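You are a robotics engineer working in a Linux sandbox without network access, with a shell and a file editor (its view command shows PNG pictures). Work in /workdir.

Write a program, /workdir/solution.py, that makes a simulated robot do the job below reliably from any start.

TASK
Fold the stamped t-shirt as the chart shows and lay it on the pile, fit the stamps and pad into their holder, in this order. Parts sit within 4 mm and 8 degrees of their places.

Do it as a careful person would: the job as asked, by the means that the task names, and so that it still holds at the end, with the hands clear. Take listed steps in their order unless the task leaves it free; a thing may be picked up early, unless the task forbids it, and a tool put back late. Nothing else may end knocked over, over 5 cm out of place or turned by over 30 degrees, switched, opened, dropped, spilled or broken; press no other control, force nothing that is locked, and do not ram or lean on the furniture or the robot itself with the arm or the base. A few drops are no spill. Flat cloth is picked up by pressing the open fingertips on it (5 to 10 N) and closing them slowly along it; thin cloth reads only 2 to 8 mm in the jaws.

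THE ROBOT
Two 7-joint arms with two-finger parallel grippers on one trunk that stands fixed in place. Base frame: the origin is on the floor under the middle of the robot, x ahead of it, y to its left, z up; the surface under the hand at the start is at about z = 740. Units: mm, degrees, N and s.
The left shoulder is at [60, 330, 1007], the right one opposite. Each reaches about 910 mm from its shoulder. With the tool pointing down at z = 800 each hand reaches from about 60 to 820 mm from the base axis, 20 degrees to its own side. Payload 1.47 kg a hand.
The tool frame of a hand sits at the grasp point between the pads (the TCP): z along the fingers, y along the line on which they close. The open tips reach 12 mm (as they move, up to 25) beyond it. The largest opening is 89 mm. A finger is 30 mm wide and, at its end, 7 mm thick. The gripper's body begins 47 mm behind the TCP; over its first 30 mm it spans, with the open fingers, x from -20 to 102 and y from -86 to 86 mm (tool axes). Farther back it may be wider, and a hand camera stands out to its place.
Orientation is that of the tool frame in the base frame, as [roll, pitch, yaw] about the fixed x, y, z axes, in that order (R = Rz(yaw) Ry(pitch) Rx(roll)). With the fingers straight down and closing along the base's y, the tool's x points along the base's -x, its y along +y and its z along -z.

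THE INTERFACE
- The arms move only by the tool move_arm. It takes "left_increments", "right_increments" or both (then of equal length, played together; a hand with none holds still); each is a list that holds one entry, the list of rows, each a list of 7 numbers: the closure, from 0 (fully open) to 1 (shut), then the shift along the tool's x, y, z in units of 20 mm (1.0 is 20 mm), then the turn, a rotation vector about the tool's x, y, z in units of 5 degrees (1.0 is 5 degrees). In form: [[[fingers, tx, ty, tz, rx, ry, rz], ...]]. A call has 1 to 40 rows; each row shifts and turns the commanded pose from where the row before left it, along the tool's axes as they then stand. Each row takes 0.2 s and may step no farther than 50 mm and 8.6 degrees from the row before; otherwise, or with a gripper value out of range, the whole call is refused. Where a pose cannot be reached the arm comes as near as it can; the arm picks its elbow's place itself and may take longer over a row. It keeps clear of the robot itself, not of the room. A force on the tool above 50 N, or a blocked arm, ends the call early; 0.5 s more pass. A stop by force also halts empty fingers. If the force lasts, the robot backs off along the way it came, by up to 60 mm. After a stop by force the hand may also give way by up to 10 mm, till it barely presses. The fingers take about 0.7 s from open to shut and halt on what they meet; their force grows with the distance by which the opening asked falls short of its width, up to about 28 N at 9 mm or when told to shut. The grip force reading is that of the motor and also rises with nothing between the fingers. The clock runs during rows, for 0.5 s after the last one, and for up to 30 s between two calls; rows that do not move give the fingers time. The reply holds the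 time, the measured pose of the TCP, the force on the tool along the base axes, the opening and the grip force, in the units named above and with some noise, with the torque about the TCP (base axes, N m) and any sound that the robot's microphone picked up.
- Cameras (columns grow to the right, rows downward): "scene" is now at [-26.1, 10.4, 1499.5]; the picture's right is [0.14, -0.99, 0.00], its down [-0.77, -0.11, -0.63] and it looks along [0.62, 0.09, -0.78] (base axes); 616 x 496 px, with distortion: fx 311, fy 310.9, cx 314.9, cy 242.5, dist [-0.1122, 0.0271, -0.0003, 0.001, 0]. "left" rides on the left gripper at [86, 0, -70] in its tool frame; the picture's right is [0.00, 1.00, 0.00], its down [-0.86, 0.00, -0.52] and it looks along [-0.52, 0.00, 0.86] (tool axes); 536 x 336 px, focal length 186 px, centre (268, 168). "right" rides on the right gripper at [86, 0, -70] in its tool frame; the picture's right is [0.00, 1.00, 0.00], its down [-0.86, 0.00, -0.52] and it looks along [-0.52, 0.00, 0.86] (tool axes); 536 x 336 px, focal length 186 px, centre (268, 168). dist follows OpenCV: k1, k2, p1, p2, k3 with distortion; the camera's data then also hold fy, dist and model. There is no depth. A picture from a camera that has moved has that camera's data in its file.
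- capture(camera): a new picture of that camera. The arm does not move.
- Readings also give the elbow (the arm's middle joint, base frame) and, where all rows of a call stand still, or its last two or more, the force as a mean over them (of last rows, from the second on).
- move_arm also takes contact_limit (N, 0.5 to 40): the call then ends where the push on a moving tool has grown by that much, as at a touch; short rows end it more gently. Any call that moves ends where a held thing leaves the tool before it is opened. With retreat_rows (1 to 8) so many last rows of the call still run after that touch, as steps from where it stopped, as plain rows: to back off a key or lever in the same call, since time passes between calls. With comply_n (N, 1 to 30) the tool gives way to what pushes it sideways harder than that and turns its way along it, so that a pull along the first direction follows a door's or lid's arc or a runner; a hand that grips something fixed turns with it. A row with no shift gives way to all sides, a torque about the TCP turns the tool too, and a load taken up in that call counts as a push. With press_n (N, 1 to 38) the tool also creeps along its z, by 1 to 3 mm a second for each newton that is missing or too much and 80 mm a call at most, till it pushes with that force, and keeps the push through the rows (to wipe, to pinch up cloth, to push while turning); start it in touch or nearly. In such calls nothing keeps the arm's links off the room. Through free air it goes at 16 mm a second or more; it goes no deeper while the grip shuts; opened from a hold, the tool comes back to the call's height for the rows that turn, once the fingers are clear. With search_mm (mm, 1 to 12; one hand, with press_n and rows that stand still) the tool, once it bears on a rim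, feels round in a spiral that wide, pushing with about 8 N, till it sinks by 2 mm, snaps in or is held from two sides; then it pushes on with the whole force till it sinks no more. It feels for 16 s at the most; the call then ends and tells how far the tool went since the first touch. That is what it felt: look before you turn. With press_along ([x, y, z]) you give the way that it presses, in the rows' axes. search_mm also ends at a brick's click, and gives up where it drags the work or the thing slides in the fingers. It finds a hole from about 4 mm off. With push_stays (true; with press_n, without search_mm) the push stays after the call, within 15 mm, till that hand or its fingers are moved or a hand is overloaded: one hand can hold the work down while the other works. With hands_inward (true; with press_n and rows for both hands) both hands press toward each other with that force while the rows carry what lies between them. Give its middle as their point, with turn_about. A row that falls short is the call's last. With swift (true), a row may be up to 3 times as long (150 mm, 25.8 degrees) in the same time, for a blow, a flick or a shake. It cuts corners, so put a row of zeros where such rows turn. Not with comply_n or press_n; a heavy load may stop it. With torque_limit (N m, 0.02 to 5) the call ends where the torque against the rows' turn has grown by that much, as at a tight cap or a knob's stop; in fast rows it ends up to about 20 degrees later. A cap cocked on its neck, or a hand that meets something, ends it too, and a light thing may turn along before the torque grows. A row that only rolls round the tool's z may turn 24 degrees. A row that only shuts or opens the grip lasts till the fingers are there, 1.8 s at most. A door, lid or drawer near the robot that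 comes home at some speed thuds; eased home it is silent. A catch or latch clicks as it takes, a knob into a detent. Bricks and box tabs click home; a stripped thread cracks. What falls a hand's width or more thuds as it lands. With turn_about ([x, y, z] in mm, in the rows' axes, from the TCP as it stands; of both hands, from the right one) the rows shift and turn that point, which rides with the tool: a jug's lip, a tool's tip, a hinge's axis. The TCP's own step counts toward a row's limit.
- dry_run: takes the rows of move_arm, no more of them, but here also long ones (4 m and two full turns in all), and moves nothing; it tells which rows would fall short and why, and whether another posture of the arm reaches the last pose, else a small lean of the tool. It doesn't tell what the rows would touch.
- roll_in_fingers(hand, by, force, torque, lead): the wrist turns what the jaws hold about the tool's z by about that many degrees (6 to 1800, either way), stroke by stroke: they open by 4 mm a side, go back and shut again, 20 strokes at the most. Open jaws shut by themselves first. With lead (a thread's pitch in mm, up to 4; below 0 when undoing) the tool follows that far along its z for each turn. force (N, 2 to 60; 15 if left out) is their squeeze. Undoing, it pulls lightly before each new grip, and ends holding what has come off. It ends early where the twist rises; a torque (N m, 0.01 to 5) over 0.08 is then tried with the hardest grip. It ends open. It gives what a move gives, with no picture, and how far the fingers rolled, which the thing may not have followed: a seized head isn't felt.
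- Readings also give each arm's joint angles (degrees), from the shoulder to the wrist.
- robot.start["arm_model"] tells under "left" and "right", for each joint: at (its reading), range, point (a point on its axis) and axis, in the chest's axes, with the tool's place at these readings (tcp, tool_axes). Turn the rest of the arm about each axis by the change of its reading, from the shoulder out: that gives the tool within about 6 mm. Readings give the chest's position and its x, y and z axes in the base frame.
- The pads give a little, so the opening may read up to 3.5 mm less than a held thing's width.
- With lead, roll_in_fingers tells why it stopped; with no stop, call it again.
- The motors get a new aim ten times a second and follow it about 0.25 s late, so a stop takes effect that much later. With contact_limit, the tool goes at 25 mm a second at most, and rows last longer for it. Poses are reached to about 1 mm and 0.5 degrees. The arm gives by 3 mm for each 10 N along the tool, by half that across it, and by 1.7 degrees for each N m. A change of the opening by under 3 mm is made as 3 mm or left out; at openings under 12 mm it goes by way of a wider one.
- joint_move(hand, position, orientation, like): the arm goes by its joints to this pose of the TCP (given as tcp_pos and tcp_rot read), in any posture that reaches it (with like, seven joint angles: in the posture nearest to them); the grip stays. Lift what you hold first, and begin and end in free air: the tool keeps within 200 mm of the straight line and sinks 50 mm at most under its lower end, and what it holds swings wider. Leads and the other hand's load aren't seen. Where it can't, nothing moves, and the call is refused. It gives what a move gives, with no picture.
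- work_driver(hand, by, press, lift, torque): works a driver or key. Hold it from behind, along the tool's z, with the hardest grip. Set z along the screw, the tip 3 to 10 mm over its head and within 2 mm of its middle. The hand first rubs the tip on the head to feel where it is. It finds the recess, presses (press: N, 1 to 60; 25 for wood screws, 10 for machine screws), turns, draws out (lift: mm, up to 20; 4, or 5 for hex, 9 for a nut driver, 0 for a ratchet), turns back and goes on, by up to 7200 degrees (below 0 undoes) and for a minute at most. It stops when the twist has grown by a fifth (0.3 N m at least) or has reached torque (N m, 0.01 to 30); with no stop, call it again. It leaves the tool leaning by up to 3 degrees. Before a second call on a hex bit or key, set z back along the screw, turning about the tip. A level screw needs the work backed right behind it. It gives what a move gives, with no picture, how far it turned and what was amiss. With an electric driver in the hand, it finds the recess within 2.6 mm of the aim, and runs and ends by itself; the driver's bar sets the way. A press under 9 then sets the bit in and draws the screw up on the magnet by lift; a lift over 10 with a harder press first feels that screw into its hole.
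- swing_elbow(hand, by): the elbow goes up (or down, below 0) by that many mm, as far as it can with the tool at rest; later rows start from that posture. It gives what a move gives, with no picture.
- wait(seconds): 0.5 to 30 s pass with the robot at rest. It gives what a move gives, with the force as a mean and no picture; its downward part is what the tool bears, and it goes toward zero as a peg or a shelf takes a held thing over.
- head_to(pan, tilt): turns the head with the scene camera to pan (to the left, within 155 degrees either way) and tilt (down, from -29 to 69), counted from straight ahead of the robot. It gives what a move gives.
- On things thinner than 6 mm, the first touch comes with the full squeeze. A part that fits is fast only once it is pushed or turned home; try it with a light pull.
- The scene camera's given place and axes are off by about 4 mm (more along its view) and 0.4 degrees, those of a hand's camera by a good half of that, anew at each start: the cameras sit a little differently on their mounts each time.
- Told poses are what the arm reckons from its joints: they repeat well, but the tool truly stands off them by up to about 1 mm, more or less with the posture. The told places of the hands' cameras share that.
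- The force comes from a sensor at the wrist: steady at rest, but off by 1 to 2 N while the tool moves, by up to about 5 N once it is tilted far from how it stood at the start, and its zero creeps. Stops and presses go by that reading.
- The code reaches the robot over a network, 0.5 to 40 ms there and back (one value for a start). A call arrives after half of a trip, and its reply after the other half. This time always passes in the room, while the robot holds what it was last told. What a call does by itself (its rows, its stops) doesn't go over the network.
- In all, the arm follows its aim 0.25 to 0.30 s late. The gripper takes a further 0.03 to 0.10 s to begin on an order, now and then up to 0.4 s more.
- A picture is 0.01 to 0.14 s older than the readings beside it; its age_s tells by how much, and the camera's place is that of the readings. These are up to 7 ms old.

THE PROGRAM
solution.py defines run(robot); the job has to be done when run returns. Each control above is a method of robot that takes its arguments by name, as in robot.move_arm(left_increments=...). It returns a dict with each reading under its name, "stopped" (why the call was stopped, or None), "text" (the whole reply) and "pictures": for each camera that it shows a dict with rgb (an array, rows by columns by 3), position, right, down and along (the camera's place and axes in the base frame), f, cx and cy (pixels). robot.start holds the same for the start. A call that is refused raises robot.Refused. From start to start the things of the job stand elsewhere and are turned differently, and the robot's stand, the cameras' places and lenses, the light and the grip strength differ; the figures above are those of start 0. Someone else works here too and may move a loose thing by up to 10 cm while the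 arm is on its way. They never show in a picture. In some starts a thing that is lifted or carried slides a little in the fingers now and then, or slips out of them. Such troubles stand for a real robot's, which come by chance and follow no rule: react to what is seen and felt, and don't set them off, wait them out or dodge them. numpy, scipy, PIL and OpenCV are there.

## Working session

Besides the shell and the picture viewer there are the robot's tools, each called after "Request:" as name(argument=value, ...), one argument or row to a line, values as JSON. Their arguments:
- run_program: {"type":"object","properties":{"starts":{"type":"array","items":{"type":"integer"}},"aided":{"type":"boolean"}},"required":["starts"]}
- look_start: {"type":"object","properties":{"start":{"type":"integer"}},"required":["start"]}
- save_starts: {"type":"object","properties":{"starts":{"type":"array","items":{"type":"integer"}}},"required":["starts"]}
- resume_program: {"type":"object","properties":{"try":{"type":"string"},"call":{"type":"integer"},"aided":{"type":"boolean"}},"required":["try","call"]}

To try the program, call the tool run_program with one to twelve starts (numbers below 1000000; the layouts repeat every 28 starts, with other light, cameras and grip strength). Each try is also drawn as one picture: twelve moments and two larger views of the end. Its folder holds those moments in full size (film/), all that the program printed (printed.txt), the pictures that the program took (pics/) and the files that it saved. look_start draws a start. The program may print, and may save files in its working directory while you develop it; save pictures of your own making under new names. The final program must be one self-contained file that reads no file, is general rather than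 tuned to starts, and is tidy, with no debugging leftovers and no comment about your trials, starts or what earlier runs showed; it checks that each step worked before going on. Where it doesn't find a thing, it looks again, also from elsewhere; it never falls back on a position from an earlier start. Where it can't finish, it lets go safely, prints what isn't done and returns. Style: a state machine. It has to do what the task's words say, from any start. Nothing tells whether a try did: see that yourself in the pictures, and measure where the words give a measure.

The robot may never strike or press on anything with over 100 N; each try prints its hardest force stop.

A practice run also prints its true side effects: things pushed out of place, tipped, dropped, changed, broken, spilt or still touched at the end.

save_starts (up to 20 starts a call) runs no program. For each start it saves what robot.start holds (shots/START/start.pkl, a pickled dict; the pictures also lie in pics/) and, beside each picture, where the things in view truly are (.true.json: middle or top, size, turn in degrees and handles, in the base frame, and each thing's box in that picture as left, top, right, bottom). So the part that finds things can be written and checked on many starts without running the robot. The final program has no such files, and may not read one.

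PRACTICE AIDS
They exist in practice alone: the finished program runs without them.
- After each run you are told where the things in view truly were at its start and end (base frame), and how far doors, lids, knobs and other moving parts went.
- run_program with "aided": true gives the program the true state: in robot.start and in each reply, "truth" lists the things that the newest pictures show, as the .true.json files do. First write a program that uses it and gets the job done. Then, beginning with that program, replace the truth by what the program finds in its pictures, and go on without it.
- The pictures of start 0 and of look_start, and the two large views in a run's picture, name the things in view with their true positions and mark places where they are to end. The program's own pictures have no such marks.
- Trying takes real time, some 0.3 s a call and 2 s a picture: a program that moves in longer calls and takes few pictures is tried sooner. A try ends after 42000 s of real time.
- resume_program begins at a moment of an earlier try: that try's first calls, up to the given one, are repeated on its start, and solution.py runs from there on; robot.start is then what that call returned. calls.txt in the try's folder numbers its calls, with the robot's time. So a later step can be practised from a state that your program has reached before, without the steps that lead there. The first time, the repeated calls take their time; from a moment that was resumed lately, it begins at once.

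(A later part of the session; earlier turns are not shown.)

```bash
cd /workdir && cat src/e_cloth.py src/h_fold.py
```

```text
# ---------------------------------------------------------------- seeing the shirt

@dataclass(frozen=True)
class Tip:
    """A corner of the cloth's outline. Its bulk is 0.5 on a straight edge and less the more it juts out."""
    point: np.ndarray
    way: np.ndarray
    bulk: float

    def inset(self, by):
        return self.point - by * self.way


class Cloth:
    """The shirt as the head sees it, taken to lie at one height."""

    def __init__(self, view, grid, z, allowed):
        top = TopView(view, grid, z)
        self.grid = grid
        self.mask = largest(top.cloth & allowed)
        if grid.area(self.mask) < 8000:
            raise Trouble('the shirt is not in sight')
        self.mask = grid.depth(self.mask) > max(0.8 * view.pixel_size(raised(self.middle, z)), grid.cell)
        self.soft = grid.blur(self.mask, 4)
        self.printed = grid.area(top.print_map() * self.mask)

    @property
    def points(self):
        return self.grid.xy[self.mask]

    @property
    def middle(self):
        return self.points.mean(axis=0)

    @property
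    def outline(self):
        contour = max(cv2.findContours(np.uint8(self.mask), cv2.RETR_EXTERNAL, cv2.CHAIN_APPROX_NONE)[0], key=len)
        return self.grid.xy[contour[:, 0, 1], contour[:, 0, 0]]

    def covers(self, xy):
        return self.grid.read(self.soft, xy)

    def tips(self):
        outline, points, tips = self.outline, self.points, []
        bulks = self.grid.read(self.grid.blur(self.mask, 20), outline)
        while bulks.min() < 0.42:
            point = outline[bulks.argmin()]
            body = points[np.linalg.norm(points - point, axis=1) < 50].mean(axis=0)
            tips.append(Tip(point, unit(point - body), bulks.min()))
            bulks[np.linalg.norm(outline - point, axis=1) < 45] = 1
        return tips

    def match(self, points, normals, guess, span, turn):
        """Lays edges onto the outline. Gives their frame and the share of them that was found."""
        for blur in (14, 4):
            soft = self.grid.blur(self.mask, blur)

            def scores(frame, shifts):
                inner, outer = (self.grid.read(soft, frame.at(points + side * normals) + shifts[:, None])
                                for side in (-2.5 * blur, 2.5 * blur))
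                return (inner - outer).mean(axis=1)

            guess, score = search(scores, guess, span, turn, max(blur, span / 6), 150)
            span, turn = 12, 4
        return guess, score

    def hem(self, guess=None):
        """The shirt's frame, with its origin in the middle of the hem, if that is near and it and both sides lie open."""
        corners = rectangle(220, HEM_WIDTH) + [110, 0]
        points, normals = edge_samples(corners, 20)
        points, normals = points[normals[:, 0] < 0.5], normals[normals[:, 0] < 0.5]
        guesses = [guess] if guess else [
            Frame((one.point + other.point) / 2, bearing(one.point - other.point) - 90)
            for one, other in itertools.permutations(self.tips(), 2) if 260 < length(one.point - other.point) < 340]
        guesses = [frame for frame in guesses
                   if abs(wrap(frame.angle)) < 45 and self.covers(frame.at([(60, 0), (160, 0)])).min() > 0.5]
        frame, score = max((self.match(points, normals, frame, 24, 9) for frame in guesses),
                           key=lambda result: result[1], default=(None, 0))
        return frame if score > 0.72 else None

    def edges(self, frame, places):
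        """Where the cloth ends to the left and to the right of a frame's axis, at these places along it."""
        along, across = frame.local(self.points).T
        rows = [across[np.abs(along - place) < 6] for place in places]
        if min(len(row) for row in rows) == 0:
            raise Trouble('the shirt does not lie as it was laid')
        return np.array([(row.max(), row.min()) for row in rows]).T

    def ends(self, frame, half):
        """Where the cloth begins and ends along a frame's axis, within this distance of it."""
        far, near = self.edges(frame.shifted((0, 0), -90), np.linspace(-half, half, 7))
        return np.median(near), np.median(far)

    def centred(self, frame, places):
        """The frame, laid onto the cloth's middle line as it runs at these places along it."""
        slope, offset = np.polyfit(places, self.edges(frame, places).mean(axis=0), 1)
        return frame.shifted((0, offset), math.degrees(math.atan(slope)))

    def packet(self, guess):
        """The frame of a folded shirt near a guess, and its length and width."""
        places = np.linspace(-85, 75, 9)
        frame = self.centred(self.match(*edge_samples(PILE.outline, 12), guess, 45, 12)[0], places)
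        (left, right), (near, far) = self.edges(frame, places), self.ends(frame, 65)
        return frame.shifted(((near + far) / 2, 0)), np.array([far - near, np.median(left - right)])

    def corner(self, frame, way, depth, among=True):
        """The point, in a frame, that lies farthest along a way while it is this deep inside the cloth."""
        local = frame.local(self.grid.xy[(self.grid.depth(self.mask) >= depth) & among])
        return local[(local @ way).argmax()] if len(local) else None

    def outside(self, outline, margin):
        """The area of cloth that sticks out beyond an outline."""
        return self.grid.area(self.mask & ~self.grid.fill(outline, margin))

    def missing(self, outline):
        """The area within an outline that the cloth leaves bare."""
        return self.grid.area(self.grid.fill(outline) & ~self.mask)


# ---------------------------------------------------------------- handling the shirt

PINCH_DEPTH = 20.0
ALL_LAYERS = 5.0
SLEEVE_SPAN = 415.0
ACROSS = {hand: 90.0 * SIDE[hand] for hand in HANDS}
EDGE_HOLD, EDGE_LEAN = 65.0, 9.0
SWING = ((94, 465), (47, 462), (0, 452), (35, 420), (58, 378), (88, 341))


def fold_line(along):
    """How far from the middle the sides are folded. The hem is made narrower, to lie hidden in the folded shirt."""
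    return 86 + 0.028 * along


@dataclass(frozen=True)
class Pinch:
    """One finger stays on a point while the other sweeps up to it from a way. With no way, both close on it."""
    point: np.ndarray
    yaw: float
    way: np.ndarray = field(default_factory=lambda: np.zeros(2))
    opening: float = 40.0
    lean: np.ndarray = field(default_factory=lambda: np.zeros(2))

    def pose(self, hand, height, share=1.0):
        opening = self.opening * share
        point = raised(self.point + self.way * max(opening, 4) / 2, TABLE + height - tips_short(self.opening))
        return squarely(hand, Pose(point, self.yaw, self.lean, opening))

    def turned_over(self, way, radius, height, steps):
        """The poses that turn the pinched flap over, about a line that lies this far along a way."""
        return [Pose(raised(self.point + way * radius * (1 - math.cos(angle)),
                            TABLE + 4 + 0.8 * radius * math.sin(angle) + height * angle / math.pi), self.yaw, self.lean)
                for angle in np.linspace(0, math.pi, steps + 1)[1:]]


class Folder:
    """Spreads the shirt in the lane, folds it and lays it on the pile."""

    def __init__(self, arms, eyes, scene):
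        self.arms, self.eyes, self.scene = arms, eyes, scene
        self.hem = self.packet = None

    @property
    def room(self):
        return self.scene.table.room_for_shirt(self.scene.lane)

    def look(self, height=5):
        return self.scene.shirt(self.scene.overview(self.scene.lane), TABLE + height)

    def look_closely(self, xy, height, half):
        view = self.scene.close_view(raised(xy, TABLE + height), 2 * half, hand=RIGHT)
        return self.scene.shirt(view, TABLE + height, Grid.around(xy, half, 2.0))

    def pinch(self, pinches, height=10, force=7):
        """Pinches the cloth. Gives the pinches at the points that the fingers truly hold."""
        arms = self.arms
        nearest = min(pinch.point[0] for pinch in pinches.values())
        arms.rest(*(hand for hand in HANDS if hand not in pinches and arms.asked[hand] > 0))
        arms.travel({hand: pinch.pose(hand, height + 60 + 0.2 * (pinch.point[0] - nearest))
                     for hand, pinch in pinches.items()})
        arms.move({hand: [pinch.pose(hand, height)] for hand, pinch in pinches.items()})
        arms.move({hand: [pinch.pose(hand, height, share) for share in (1, 1, 1, 1, 0.8, 0.6, 0.4, 0.2, 0, 0)]
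                   for hand, pinch in pinches.items()}, press_n=force)
        if min(arms.opening(hand) for hand in pinches) < 1.2:
            raise Trouble('a pinch missed the cloth')
        return {hand: replace(pinch, point=arms.pose(hand).point[:2]) for hand, pinch in pinches.items()}

    def release(self, hands, way, opening=30):
        """Opens so that the finger over the trailing cloth stays still, and draws the hands off slowly."""
        ways = {hand: [self.arms.pose(hand).moved(raised(way * opening * share / 2, 0), opening=opening * share)
                       for share in (0.4, 0.7, 1, 1)] for hand in hands}
        self.arms.move({hand: way + [replace(way[-1], point=way[-1].at((0, 0, -50)))] for hand, way in ways.items()},
                       step=17)

    def abreast(self, half, places, step=40):
        """Takes both hands, side by side over the lane, through places (x, height)."""
        self.arms.move({hand: [Pose(np.array([x, self.scene.lane + SIDE[hand] * half, TABLE + height]), ACROSS[hand])
                               for x, height in places] for hand in HANDS}, step=step)

    def pinch_sleeve(self):
        """Takes the end that juts out of the heap with the right hand."""
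        rough = max(self.look(30).tips(), key=lambda tip: tip.point @ heading(-40))
        tips = self.look_closely(rough.inset(20), 25, 130).tips()
        tip = min(tips, key=lambda tip: length(tip.point - rough.point), default=rough)
        if length(tip.point - rough.point) > 45:
            raise Trouble('the shirt has been moved')
        pinches = [Pinch(tip.inset(22), bearing(tip.way) + 25 + turn, opening=45)
                   for turn in (0, 180, -20, 160, 20, 200, -45, 135, 45, 225, 90, 270)]
        pinches = [pinch for pinch in pinches if self.scene.table.allows(RIGHT, pinch.pose(RIGHT, 0))]
        if not pinches:
            raise Trouble('the sleeve is out of reach')
        self.pinch({RIGHT: pinches[0]}, height=14)
        self.scene.heap = None

    def trail(self):
        """Hangs the shirt from the right hand and trails it over the table. Gives the tip that trails last."""
        x, lane, start = self.scene.table.front + 170, self.scene.lane, self.arms.pose(RIGHT)
        self.arms.move({RIGHT: [start.moved([-20, 0, 130]), Pose(np.array([x, lane + 100, TABLE + 470]), -70)]})
        self.arms.move({RIGHT: [Pose(np.array([x, lane - 180, TABLE + 250]), -90)]}, step=35)
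        tips = self.scene.shirt(self.eyes.look_toward(np.array([500.0, lane])), TABLE + 8).tips()
        return max(tips, key=lambda tip: tip.point @ heading(85), default=None)

    def open_out(self):
        """Hangs the shirt between both hands by its sleeves and lays it down."""
        self.pinch_sleeve()
        tip = self.trail()
        if not tip:
            raise Trouble('the second sleeve was not found')
        self.pinch({LEFT: Pinch(tip.inset(12), ACROSS[LEFT], opening=45)})
        end = min(self.room - 100, self.scene.table.front + 390)
        start = max(end - 390, 280)
        self.arms.move({LEFT: [self.arms.pose(LEFT).lifted(130)], RIGHT: [self.arms.pose(RIGHT).lifted(30)]})
        self.abreast(SLEEVE_SPAN / 2, [(start + 20, 406), (start, 336), (end, 16)])
        self.release(HANDS, heading(0))

    @property
    def hidden(self):
        """How much of the shirt hangs over the table's edge, or nearly so."""
        return max(self.scene.table.front + 5 - self.hem.origin[0], 0)

    def on_table(self, cloth):
        return cloth.grid.xy[..., 0] > self.scene.table.front + 14

    def find_hem(self, cloth):
        """Finds the hem, and tells whether it lies as it was laid. One that hangs over the edge is not judged by sight."""
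        laid = self.hem and cloth.hem(self.hem.shifted((0.7 * self.hidden, 0)))
        if laid and self.hidden > 15:
            laid = laid.shifted((self.hem.origin[0] - laid.origin[0], 0))
        self.hem = laid or cloth.hem()
        return bool(laid)

    def hem_pinch(self, cloth, side):
        near = (self.hem.local(cloth.grid.xy)[..., 0] < 90 + self.hidden) & self.on_table(cloth)
        return self.hem.at(cloth.corner(self.hem, (-1, side), PINCH_DEPTH, near) + [5, 0])

    def flatten(self, cloth):
        """Hangs the shirt from the corners of its hem, swings its collar out ahead and lays it along the lane."""
        hem, front, half = self.hem, self.scene.table.front, HEM_WIDTH / 2 - PINCH_DEPTH
        held = self.pinch({hand: Pinch(self.hem_pinch(cloth, SIDE[hand]), hem.angle + ACROSS[hand], -hem.u) for hand in HANDS})
        tail = max(np.mean([hem.local(pinch.point)[0] for pinch in held.values()]) - 30, 0)
        far = min(self.room - 15, 800, front + 442)
        self.abreast(half, [(front + 170, 160), (far - 140, 380 - tail), (far - 140, 465 - tail)])
        self.arms.call('wait', seconds=1.0)
        self.abreast(half, [(far - back, height - tail) for back, height in SWING]
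                     + [(far - 412 + tail, 20), (far - 425 + tail, 12)], step=49.5)
        self.release(HANDS, heading(180))
        self.hem = Frame(np.array([far - 437, self.scene.lane]))

    def uncovered(self, cloth, width):
        """The area that the shirt leaves bare where its body should lie."""
        start = self.hidden + 15
        return cloth.missing(self.hem.shifted(((start + 380) / 2, 0)).at(rectangle(380 - start, width)))

    def lies_flat(self, cloth, slack):
        """Whether the whole body lies open along the lane."""
        return (self.uncovered(cloth, HEM_WIDTH - 40) < 100 * slack and cloth.ends(self.hem, 65)[1] > SHIRT_LENGTH - slack
                and abs(self.hem.angle) < 15 and abs(self.hem.origin[1] - self.scene.lane) < 50)

    def turn_over(self, pinches, way, radius, height, steps):
        """Pinches a flap and turns it over along a way. The radius is reckoned from the point that a hand holds."""
        self.arms.move({hand: pinch.turned_over(way, radius(pinch.point), height, steps)
                        for hand, pinch in self.pinch(pinches, height).items()}, step=42)
        self.release(pinches, way)

    def side_pinch(self, hand, point):
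        side = SIDE[hand]
        return Pinch(point, side * max(side * self.hem.angle, side * azimuth(hand, point) + 10), side * self.hem.v)

    def fold_side(self, cloth, hand):
        """Folds in what lies beyond the fold line on one hand's side. Tells whether there was anything."""
        hem, side, pinches = self.hem, SIDE[hand], {}
        along, across = np.moveaxis(hem.local(cloth.grid.xy), -1, 0)
        beyond = (side * across > fold_line(along) + 4) & self.on_table(cloth)
        for name, among, toward in ((hand, along > 240, 0.5), (OTHER[hand], along < 120 + self.hidden / 2, -1)):
            corner = cloth.corner(hem, (toward, side), PINCH_DEPTH, beyond & among)
            if corner is not None:
                pinch = self.side_pinch(hand, hem.at(corner + [0, -5 * side]))
                pinches[name] = pinch if name == hand else replace(pinch, yaw=hem.angle + 180)

        def radius(point):
            along, across = hem.local(point)
            return side * across - fold_line(along)

        if pinches:
            self.turn_over(pinches, -side * hem.v, radius, 10, 8)
        return bool(pinches)

    def tuck_in(self, cloth, hand):
        """Lays an end that juts out of the strip on one hand's side back onto it. Tells whether there was one."""
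        side, places = SIDE[hand], np.arange(self.hidden + 120, 385, 6)
        edge = cloth.edges(self.hem, places)[HANDS.index(hand)]
        jut = side * edge - fold_line(places)
        jut -= max(np.percentile(jut, 30), -3)
        if jut.max() < 15:
            return False
        point = self.hem.at((places[jut > jut.max() - 4].mean(), edge[jut.argmax()] - side * min(jut.max() - 3, 22)))
        self.turn_over({hand: self.side_pinch(hand, point)}, -side * self.hem.v, lambda _: 12 + jut.max(), 16, 6)
        return True

    @staticmethod
    def edge_pinches(frame, opening):
        """Both hands side by side on the near edge of the folded shirt, with their cameras turned outward."""
        return {hand: Pinch(frame.at((22, EDGE_HOLD * SIDE[hand])), frame.angle - ACROSS[hand], -frame.u, opening,
                            -EDGE_LEAN * SIDE[hand] * frame.v) for hand in HANDS}

    def fold_hem(self, cloth):
        """Brings the hem of the strip up to the collar, or first onto the table if it hangs. Tells whether it is up."""
        hidden, far = self.hidden, cloth.ends(self.hem, 55)[1]
        strip = cloth.centred(self.hem, (hidden + 25, hidden + 50, far - 85, far - 55))
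        near = cloth.ends(strip, 55)[0] if hidden < 15 else 0
        pinches = self.edge_pinches(strip.shifted((max(near, hidden - 15), 0)), 40)
        if hidden > 32:
            self.turn_over(pinches, strip.u, lambda _: hidden / 2 + 12, 18, 6)
            self.hem = strip.shifted((hidden + 10, 0))
            return False
        self.turn_over(pinches, strip.u, lambda point: (near + far) / 2 - 11 - strip.local(point)[0], 18, 12)
        self.packet = strip.shifted((far - 108, 0))
        return True

    def stack(self, packet_length):
        """Lifts the folded shirt by its fold and lays it the other side up on the pile."""
        spine, pile = self.packet.shifted((-packet_length / 2, 0)), self.scene.pile.frame
        pinches = self.pinch(self.edge_pinches(spine.shifted((14, 0)), 62), height=22, force=8)
        if min(self.arms.opening(hand) for hand in HANDS) < ALL_LAYERS:
            self.release(HANDS, -spine.u, 44)
            pinches = self.pinch(self.edge_pinches(spine.shifted((22, 0)), 70), height=22, force=10)
        asides = {hand: spine.local(pinch.point)[1] for hand, pinch in pinches.items()}

        def sweep(frame, places, step):
            self.arms.move({hand: [Pose(raised(frame.at((along, asides[hand])), TABLE + height),
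                                        frame.angle - ACROSS[hand], -EDGE_LEAN * SIDE[hand] * frame.v)
                                   for along, height in places] for hand in HANDS}, step=step)

        edge, hang = Frame(pile.at((packet_length / 2, 0)), pile.angle + 180), PILE.height + packet_length
        sweep(spine, [(30, 60), (30, hang + 4)], 30)
        sweep(edge, [(-45, hang + 20), (-45, hang - 25)], 30)
        sweep(edge, [(60, hang - 65), (150, PILE.height + 70), (packet_length - 22, PILE.height + 14)], 25)
        self.release(HANDS, edge.u, 44)
```

```bash
cd /workdir && cat src/d_table.py src/f_scene.py; cat dev/log.py dev/x2.py
```

```text
# ---------------------------------------------------------------- the table

ROOM = Grid((100, -1400), (1150, 900), 4.0)
TABLE_WIDTH = 1400.0


@dataclass
class Table:
    """The green table, the chart on it and the bare part of the table beside it."""
    front: float
    left: float
    right: float
    chart: Frame
    chart_width: float
    spare: np.ndarray

    @property
    def outline(self):
        return np.array([[self.front, self.left], [self.front, self.right],
                         [self.front + 680, self.right], [self.front + 680, self.left]])

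    def room_for_shirt(self, y):
        """How far ahead the chart lets the collar of a shirt come, spread in a lane about this y."""
        foot = self.chart.at([(0, v) for v in np.linspace(-1, 1, 60) * self.chart_width / 2])
        aside = np.abs(foot[:, 1] - y)
        return (foot[:, 0] + 0.4 * np.maximum(aside - 55, 0))[aside < 260].min(initial=self.front + 560)

    def chart_gap(self, points):
        """The least distance of these points from the chart, which leans back."""
        ahead, aside = self.chart.local(points[:, :2]).T
        height = points[:, 2] - TABLE
        return np.max([CHART_SLOPE * height - ahead, np.abs(aside) - self.chart_width / 2,
                       height - CHART_HEIGHT], axis=0).min()

    def allows(self, hand, pose):
        body = pose.at(BODY)
        return (in_reach(hand, pose) and not cramped(hand, pose) and 8 < twist(hand, pose) < 352
                and span(OTHER[hand], pose.point) > 265
                and self.chart_gap(body) > 5 and body[:, 1].min() > self.left - TABLE_WIDTH + 25)

    def bare(self, grid):
        """The cells of a grid that lie on the table, before the chart or beside it."""
        ahead, aside = np.moveaxis(self.chart.local(grid.xy), -1, 0)
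        return grid.fill(self.outline, 40) & ((ahead < 70) | (np.abs(aside) > self.chart_width / 2 + 60))


def find_table(view):
    top = TopView(view, ROOM, TABLE)
    green = largest(ROOM.opened(top.green & (top.light > 0.45) | top.cloth & (ROOM.xy[..., 0] < 750), 10))
    xs, ys = ROOM.xy[..., 0], ROOM.xy[..., 1]
    columns = green.sum(axis=0) * ROOM.cell > 150
    if columns.sum() * ROOM.cell < 600:
        return None
    front = np.percentile(np.where(green, xs, np.inf).min(axis=0)[columns], 35)
    rows = (ROOM.us > front + 30) & (ROOM.us < front + 400)
    left = np.percentile(np.where(green, ys, -1e4).max(axis=1)[rows], 70)
    right = np.percentile(np.where(green, ys, 1e4).min(axis=1)[rows], 10)

    behind = (xs > front + 330) & (xs < front + 640) & (ys < left - 60) & (ys > right + 60)
    paper = behind & top.seen & (top.light > 1.2) & ~(top.green | top.cloth | top.wood)
    paper = largest(ROOM.opened(ROOM.closed(paper, 20), 12))
    if not paper.any():
        return None
    hull = cv2.approxPolyDP(cv2.convexHull(np.float32(ROOM.xy[paper])), 7, True)[:, 0].astype(float)
    start, end = max(zip(hull, np.roll(hull, -1, axis=0)),
                     key=lambda edge: (edge[0] - edge[1])[1] - 2 * abs((edge[0] - edge[1])[0]))
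    chart = Frame((start + end) / 2, bearing(start - end) - 90)

    beside = top.seen & (ys > left + 40) & (ys < left + 460) & (xs > front - 20) & (xs < front + 500)
    even = np.abs(ROOM.blur(top.light, 4) / ROOM.blur(top.light, 14) - 1) < 0.07
    spare = beside & even & (top.red > 0.13) & (top.red < 0.4) & (top.light > 0.6)
    return Table(front, left, right, chart, length(end - start) + 60, ROOM.opened(spare, 20))


# ---------------------------------------------------------------- where everything is

ZONE_HALF = 275.0


class Scene:
    """Finds the things of the job and keeps track of them."""

    def __init__(self, arms, eyes):
        self.arms, self.eyes = arms, eyes
        self.table = self.lane = self.heap = self.holder = self.pile = self.cover = None
        self.parts, self.fitted, self.homes = {}, set(), {}
        self.clues = {}

    # -- looking

    def overview(self, y):
        self.arms.rest(*HANDS)
        return self.eyes.look_toward(np.array([500.0, y]))

    def close_view(self, target, distance, roll=None, hand=None):
        """A picture from the nearer hand, with its wrist rolled about as given or as it is."""
        hand = hand or min(HANDS, key=lambda hand: length(target - SHOULDER[hand]))
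        roll = roll or np.clip(twist(hand, self.arms.pose(hand)), 90, 270)
        for farther, turn in itertools.product((0, 60, 160), (0, -30, 30, -60, 60, -90, 90)):
            pose = looking(hand, target, distance + farther, azimuth(hand, target) + roll + turn)
            if self.table.allows(hand, pose):
                self.arms.rest(OTHER[hand])
                self.arms.travel({hand: pose})
                return self.eyes.look(hand)
        raise Trouble('a place could not be looked at')

    def table_grid(self, cell):
        front, left = self.table.front, self.table.left
        return Grid((front - 80, left - TABLE_WIDTH), (front + 640, left + 460), cell)

    # -- the first survey

    def survey(self):
        for y in (-80, -300, 100):
            view = self.overview(y)
            self.table = find_table(view)
            if self.table:
                self.arms.clearance = self.table.chart_gap
                self.arms.resting[RIGHT][1] = max(self.table.left - TABLE_WIDTH + 165, -730)
                view = self.overview(y)
                self.table = find_table(view) or self.table
                self.holder = find_holder(view, self.table_grid(4.0))
            if self.holder:
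                break
        else:
            raise Trouble('the table with the chart and the holder was not found')
        self.survey_pile(view)
        self.holder = self.true_camera(self.holder, view)
        self.lane = self.best_lane()
        self.heap = self.shirt(self.eyes.renewed(view), TABLE + 10).outline[::4]
        self.find_parts(self.eyes.renewed(view))

    def best_lane(self):
        """The y along which the shirt is spread: clear of the pile, and farther left where that gives it more room."""
        table = self.table
        least = max(-60 if 280 < table.front < 375 else 0, self.pile.outline[:, 1].max() + ZONE_HALF + 10)
        return min(np.minimum(least + np.arange(0, 70, 10), table.left - 235),
                   key=lambda lane: lane + 4 * max(table.front + SHIRT_LENGTH - table.room_for_shirt(lane), 0))

    def survey_pile(self, overview):
        from_head = rough = find_pile(overview, self.table_grid(4.0))
        for y in (self.table.left - 1080, self.table.left - 880):
            spot = np.array([self.table.front + 230, y])
            rough = rough or find_pile(self.close_view(raised(spot, TABLE), 430, 180), Grid.around(spot, 330, 3.0))
        if not rough:
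            raise Trouble('the pile was not found')
        sightings = [(overview, from_head)] if from_head else []
        for roll in (90, 270):
            view = self.close_view(rough.top, 330, roll, RIGHT)
            rough = find_pile(view, Grid.around(rough.frame.origin, 200, 2.0))
            if not rough:
                raise Trouble('the pile was lost from sight')
            sightings.append((view, rough))
        agreeing = [(view, seen) for view, seen in sightings if length(seen.top - rough.top) < 30]
        self.pile = self.eyes.calibrate(agreeing, 0.5)

    def true_camera(self, item, overview=None, hand=None):
        """Looks at a thing from two opposite sides, which shows how the hand's camera sits on its mount."""
        sightings = [(overview, item)] if overview else []
        for roll in (270, 90):
            view = self.close_view(item.top, 245 if item.shape is HOLDER else 175, roll, hand)
            item, score = fit(view, item, 22, 4)
            if score < 0.3:
                raise Trouble(f'the {item.shape.name} was lost from sight')
            sightings.append((view, item))
        self.eyes.trued.add(view.camera)
        return self.eyes.calibrate(sightings, 1.5)

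    # -- finding what is missing

    def lose(self, shape, xy):
        """Notes that the holder or a part is not where it should be, and where to look for it first."""
        self.clues[shape] = xy
        self.parts.pop(shape, None)
        self.fitted.discard(shape)

    def find_lost(self):
        if HOLDER in self.clues:
            self.find_holder()
        if len(self.parts) < len(PARTS):
            self.find_parts()

    def find_holder(self):
        clue = self.clues[HOLDER]
        rough = (find_holder(self.close_view(raised(clue, TABLE), 380), Grid.around(clue, 250, 3.0), self.fitted)
                 or find_holder(self.overview(clue[1]), self.table_grid(4.0), self.fitted))
        if not rough:
            raise Trouble('the holder was not found')
        self.clues[HOLDER] = rough.frame.origin
        self.sight_holder(rough)
        del self.clues[HOLDER]

    def small_things(self, overview):
        """Where something small stands on the table, on the holder's side of the pile."""
        grid = self.table_grid(3.0)
        top = TopView(overview, grid, TABLE + 14)
        ahead, aside = np.moveaxis(self.table.chart.local(grid.xy), -1, 0)
        inside = (grid.depth(grid.fill(self.table.outline)) > 12) & (grid.xy[..., 1] > self.home(self.pile).top[1] + 150)
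        inside &= (ahead < -20) | (np.abs(aside) > self.table.chart_width / 2 + 30)
        things = inside & top.seen & ~top.green & ~grid.grown(top.cloth & ~top.wood, 6)
        things &= ~grid.fill(overview.silhouette(self.holder, top.z), 10)
        things &= ~grid.grown(grid.depth(things) > 42, 55)
        return sorted(spots_of(grid, things, 8), key=lambda spot: length(spot - self.holder.frame.origin))

    def labels_about(self, xy):
        return labels_near(self.close_view(raised(xy, TABLE + 26), 280), xy, TABLE, 200)

    def likely_spots(self, overview):
        """Places to look for parts: near where they were lost, where the head sees something, then everywhere."""
        for shape in [shape for shape in PARTS if shape in self.clues]:
            yield from self.labels_about(self.clues.pop(shape))
        yield from self.small_things(overview or self.overview(self.holder.top[1]))
        yield from self.labels_about(self.holder.frame.origin)
        for y, ahead in itertools.product((150, 420, 690, -150), (90, 260, 420)):
            with contextlib.suppress(Trouble):
                yield from self.labels_about(np.array([self.table.front + ahead, self.table.left - y]))

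    def find_parts(self, overview=None):
        for spot in self.likely_spots(overview):
            if self.unknown(spot):
                view = self.close_view(raised(spot, TABLE + 26), 170)
                for label in labels_near(view, spot, TABLE, 45)[:1]:
                    item = self.unknown(label) and self.name_part(view, label)
                    from_head, score = fit(overview, item, 8, 0) if item and overview else (None, 0)
                    if score > 0.3:
                        self.eyes.calibrate([(overview, from_head), (view, item)], 0.6)
            if len(self.parts) == len(PARTS):
                break

    def unknown(self, xy):
        return all(length(xy - item.frame.origin) > 22 for item in self.parts.values())

    def name_part(self, view, label):
        """Tells which part bears a label and notes it; None if it is no part."""
        on_holder, foot = view.carry_to(label, TABLE + 26, self.holder.top[2] + 22), TABLE
        if gap_to(self.holder.outline, [on_holder]) < 0:
            label, foot = on_holder, self.holder.top[2] - 4
        fits = identify(view, label, [shape for shape in PARTS if shape not in self.fitted], foot)
        item, score = max(fits, key=lambda result: result[1] + 0.02 * (result[0].shape not in self.parts))
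        return self.update(item) if is_part(item, score) else None

    # -- keeping track

    def sight_holder(self, guess):
        view = self.close_view(guess.top, 245)
        holder, score = fit(view, guess, 18, 6, self.fitted)
        if score < 0.3:
            self.lose(HOLDER, guess.frame.origin)
            raise Trouble('the holder is not where it was')
        self.update(holder)
        return view

    def check_wells(self):
        """Finds the holder anew and checks that the fitted parts are still in their wells."""
        view = self.sight_holder(self.holder)
        labels = labels_near(view, self.holder.frame.origin, self.holder.top[2] - WELL_DEPTH, 110)
        for shape in list(self.fitted):
            place = self.well(shape).frame.origin
            if all(length(label - place) > 9 for label in labels):
                self.lose(shape, place)
                raise Trouble(f'the {shape.name} is not in its well')

    def sight_pile(self):
        """Finds the pile near its last place, by its print or by that of the shirt that lies on it."""
        view = self.close_view(self.pile.top, 340, hand=RIGHT)
        grid = Grid.around(self.pile.frame.origin, 240, 2.0)
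        seen = find_pile(view, grid, STACK_HEIGHT if self.cover else PILE.height)
        if seen:
            self.pile = replace(seen, frame=seen.frame.shifted(*self.cover)) if self.cover else seen
        elif self.cover:
            raise Trouble('the pile is not where it was')
        else:
            self.survey_pile(self.overview(self.pile.top[1]))
        return self.pile

    def home(self, item):
        """Where the holder or the pile stood before the robot moved it."""
        return self.homes.get(item.shape, item)

    def well(self, shape):
        """A part as it sits in its well."""
        return Item(shape, self.holder.frame.shifted(shape.well), self.holder.top[2] - WELL_DEPTH)

    def update(self, item):
        if item.shape is HOLDER:
            self.holder = item
            self.parts.update({shape: self.well(shape) for shape in self.fitted})
        else:
            self.parts = {shape: other for shape, other in self.parts.items()
                          if shape in self.fitted or length(other.frame.origin - item.frame.origin) > 22}
            self.parts[item.shape] = item
        return item

    def obstacles(self, item):
        """The outlines of the rigid things that the fingers must miss when they hold this one."""
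        others = [other.outline for other in self.parts.values() if other.shape is not item.shape]
        return others + ([self.holder.outline] if item.shape is not HOLDER and item.foot == TABLE else [])

    def relief(self, item):
        """How high the things stand that a carried thing has to pass over, on the room's grid."""
        known = ROOM.fill(self.table.outline, 70) | self.table.spare
        things = [(other.outline, other.top[2] - TABLE) for other in (self.holder, *self.parts.values())
                  if other.shape is not item.shape]
        things += [(outline, 75) for outline in (self.pile.outline, self.heap) if outline is not None]
        return np.max([45 * ~known] + [height * ROOM.fill(outline, 10) for outline, height in things], axis=0)

    def in_zone(self, xy):
        return (xy[..., 1] < self.lane + ZONE_HALF) & (xy[..., 0] < self.table.front + 500)

    def shirt(self, view, z, grid=None):
        """The shirt on the table, apart from the pile."""
        grid = grid or self.table_grid(2.5)
        pile = grid.fill(view.silhouette(self.pile, z), 16)
        return Cloth(view, grid, z, self.table.bare(grid) & ~pile)




import sys, time, json, pickle, traceback, copy, base64, zlib
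T0 = time.time()
def LOG(*a):
    with open('log.txt', 'a') as f: print(*a, file=f)
def r0(x): return np.round(np.asarray(x, float)).astype(int).tolist()
class Spy:
    def __init__(s, robot): s.r = robot; s.start = robot.start; s.Refused = robot.Refused; s.n = 0; s.t = robot.start['t']; s.keep(robot.start)
    def keep(s, r):
        if r.get('truth'):
            with open('truth.jsonl', 'a') as f: f.write(json.dumps({'n': s.n, 'things': r['truth']}) + '\n')
    def __getattr__(s, k):
        def call(**kw):
            s.n += 1; f = sys._getframe(1); who = []
            while f and len(who) < 4:
                if f.f_code.co_name not in ('call', 'follow', 'move', 'run', '<module>', 'look', 'wrapped') and f.f_globals is globals(): who.append(f.f_code.co_name)
                f = f.f_back
            who = '<'.join(who)
            try: r = getattr(s.r, k)(**kw)
            except s.Refused as e:
                LOG(s.n, who, k, 'REFUSED', e); raise
            if k == 'dry_run':
                LOG(s.n, who, 'DRY', r['text'][:300].replace('\n', ' ')); return r
            s.keep(r)
            if k == 'capture':
                t = [x for x in r.get('truth') or [] if 'own_corners' in x]
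                LOG(s.n, who, 'PIC', kw['camera'], *([r0(t[0]['own_corners']), 'neck', r0(t[0]['neck']), 'top', t[0]['top_z']] if t and 'neck' in t[0] else []))
            else:
                s.t = r['t']; hands = [h for h in HANDS if h + '_increments' in kw or kw.get('hand') == h]
                LOG(s.n, who, k if k != 'move_arm' else len(kw[hands[0] + '_increments'][0]), f"t{r['t']:.0f} R{time.time() - T0:.0f}",
                    *[f"{h[0]}{r0(r[h + '_tcp_pos'])} j{r0(r[h + '_joint angles'])[2::2]} o{r[h + '_opening']} F{r0(r[h + '_contact_force'])}" for h in hands], 'STOP ' + str(r['stopped'])[:90] if r['stopped'] else '')
                if 'short' in r['text'] or 'reach' in r['text'] or 'near as' in r['text']: LOG('  ..', [l[:300] for l in r['text'].split('\n') if 'short' in l or 'reach' in l or 'near as' in l])
            return r
        return call
def snapshot(job):
    sights = [(z, w, [((v.camera, {k: x for k, x in v.picture.items() if k != 'rgb'}), p) for v, p in vs]) for z, w, vs in job.eyes.sightings]
    item = lambda i: i and (i.shape.name, i.frame.origin, i.frame.angle, i.foot)
    fr = lambda f: f and (f.origin, f.angle)
    sc = job.scene; t = sc.table
    return dict(mounts=job.eyes.mounts, colours=job.eyes.colours, sights=sights, trued=job.eyes.trued,
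                table=t and (t.front, t.left, t.right, fr(t.chart), t.chart_width, np.packbits(t.spare)), lane=sc.lane, heap=sc.heap,
                holder=item(sc.holder), pile=item(sc.pile), parts=[item(i) for i in sc.parts.values()], fitted=[s.name for s in sc.fitted],
                homes=[item(i) for i in sc.homes.values()], hem=fr(job.folder.hem), packet=fr(job.folder.packet), cover=sc.cover,
                asked=job.arms.asked, resting=job.arms.resting, job={k: v for k, v in vars(job).items() if isinstance(v, (bool, int, float, list))})
def restore(job, d):
    shapes = {s.name: s for s in (*PARTS, HOLDER, PILE)}
    item = lambda i: i and Item(shapes[i[0]], Frame(i[1], i[2]), i[3])
    fr = lambda f: f and Frame(*f)
    e, sc = job.eyes, job.scene; e.mounts, e.colours, e.trued = d['mounts'], d['colours'], d['trued']
    e.sightings = [(z, w, [(View(c, p, e.mounts[c]), px) for (c, p), px in vs]) for z, w, vs in d['sights']]
    t = d['table']; sc.table = Table(t[0], t[1], t[2], fr(t[3]), t[4], np.unpackbits(t[5])[:ROOM.shape[0] * ROOM.shape[1]].reshape(ROOM.shape) > 0)
    sc.lane, sc.heap, sc.holder, sc.pile = d['lane'], d['heap'], item(d['holder']), item(d['pile'])
    sc.parts = {i.shape: i for i in map(item, d['parts'])}; sc.fitted = {shapes[n] for n in d['fitted']}; sc.homes = {i.shape: i for i in map(item, d['homes'])}
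    job.folder.hem, job.folder.packet, sc.cover = fr(d['hem']), fr(d['packet']), d.get('cover')
    vars(job).update(d['job']); job.arms.asked = d['asked']; job.arms.resting = d['resting']; job.arms.clearance = sc.table.chart_gap
def watched(job, spy):
    def wrapper(state, step):
        def wrapped():
            LOG('==', state.name, 'call', spy.n, 't', round(spy.t)); pickle.dump((state.name, snapshot(job)), open(f'state_{spy.n}.pkl', 'wb'))
            if state.name in STOP or time.time() - T0 > CAP or job.visits[state] > MOST.get(state.name, 99): finish(job); raise Enough
            try: return step()
            except Trouble as e:
                LOG('!! TROUBLE', e); raise
        return wrapped
    for state in LIMITS: setattr(job, state.name.lower(), wrapper(state, getattr(job, state.name.lower())))
def traced(cls, name, show):
    f = getattr(cls, name)
    def wrapped(*a, **k):
        r = f(*a, **k)
        try: LOG('  ..', name, show(r, *a))
        except Exception as e: LOG('  ..', name, 'log error', e)
        return r
    setattr(cls, name, wrapped)
FR = lambda f: f and f'({f.origin[0]:.1f},{f.origin[1]:.1f},{f.angle:.1f})'
IT = lambda i: i and i.shape.name.split()[0] + FR(i.frame)
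traced(Carrier, 'sight', lambda r, *a: IT(r))
traced(Carrier, 'plan', lambda r, s, i, g, p: r and (IT(i), IT(r[1]), r[0].hand, r[0].closing, r[0].lean))
traced(Scene, 'name_part', lambda r, *a: IT(r))
traced(Carrier, 'lower', lambda r, *a: round(r, 1))
traced(Scene, 'sight_pile', lambda r, *a: IT(r))
traced(Scene, 'survey', lambda r, s: (r0([s.table.front, s.table.left, s.table.room_for_shirt(s.lane) - s.table.front, s.lane]), IT(s.holder), IT(s.pile), [IT(i) for i in s.parts.values()]))
traced(Cloth, 'hem', lambda r, *a: FR(r))
traced(Cloth, 'packet', lambda r, *a: (FR(r[0]), r0(r[1])))
traced(Cloth, 'tips', lambda r, *a: [(r0(t.point), round(bearing(t.way)), round(float(t.bulk), 2)) for t in r])
traced(Cloth, 'centred', lambda r, *a: FR(r))
traced(Slider, 'shove', lambda r, s, p, f: ([(x.hand, x.side, x.flip, x.lean) for x in p.values()], FR(f[0]), FR(f[-1])))
traced(Carrier, 'feel_seat', lambda r, s, i: (i.shape.name, bool(r), round(s.scene.parts[i.shape].foot, 1)))
RESUME = None; STOP = (); CAP = 7000; MOST = {}
class Enough(Exception): pass
def finish(job): pass
def prepare(job): pass
def run(robot):
    spy = Spy(robot)
    if RESUME:
        name, d = pickle.loads(zlib.decompress(base64.b64decode(RESUME[min(RESUME, key=lambda t: abs(t - robot.start['t']))])))
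        spy.start = dict(robot.start); spy.start.update(robot.wait(seconds=0.5)); spy.start['pictures'] = {}; spy.n = 1
    job = Job(spy); prepare(job); watched(job, spy)
    try:
        if RESUME: restore(job, d); job.run(State[name])
        else: job.run()
    except Enough: pass
    except Exception:
        LOG(traceback.format_exc()); print(traceback.format_exc()[-500:])
    LOG('== END t', spy.t, 'real', round(time.time() - T0))

CAP = 8000; MOST = {'FLATTEN': 5, 'OPEN_OUT': 2, 'FOLD_SIDES': 5, 'FOLD_HEM': 2, 'STACK': 2, 'RETURN_PILE': 9, 'FIT': 14, 'CLEAR': 12}
def finish(job):
    job.scene.overview(job.scene.lane - 100)
```

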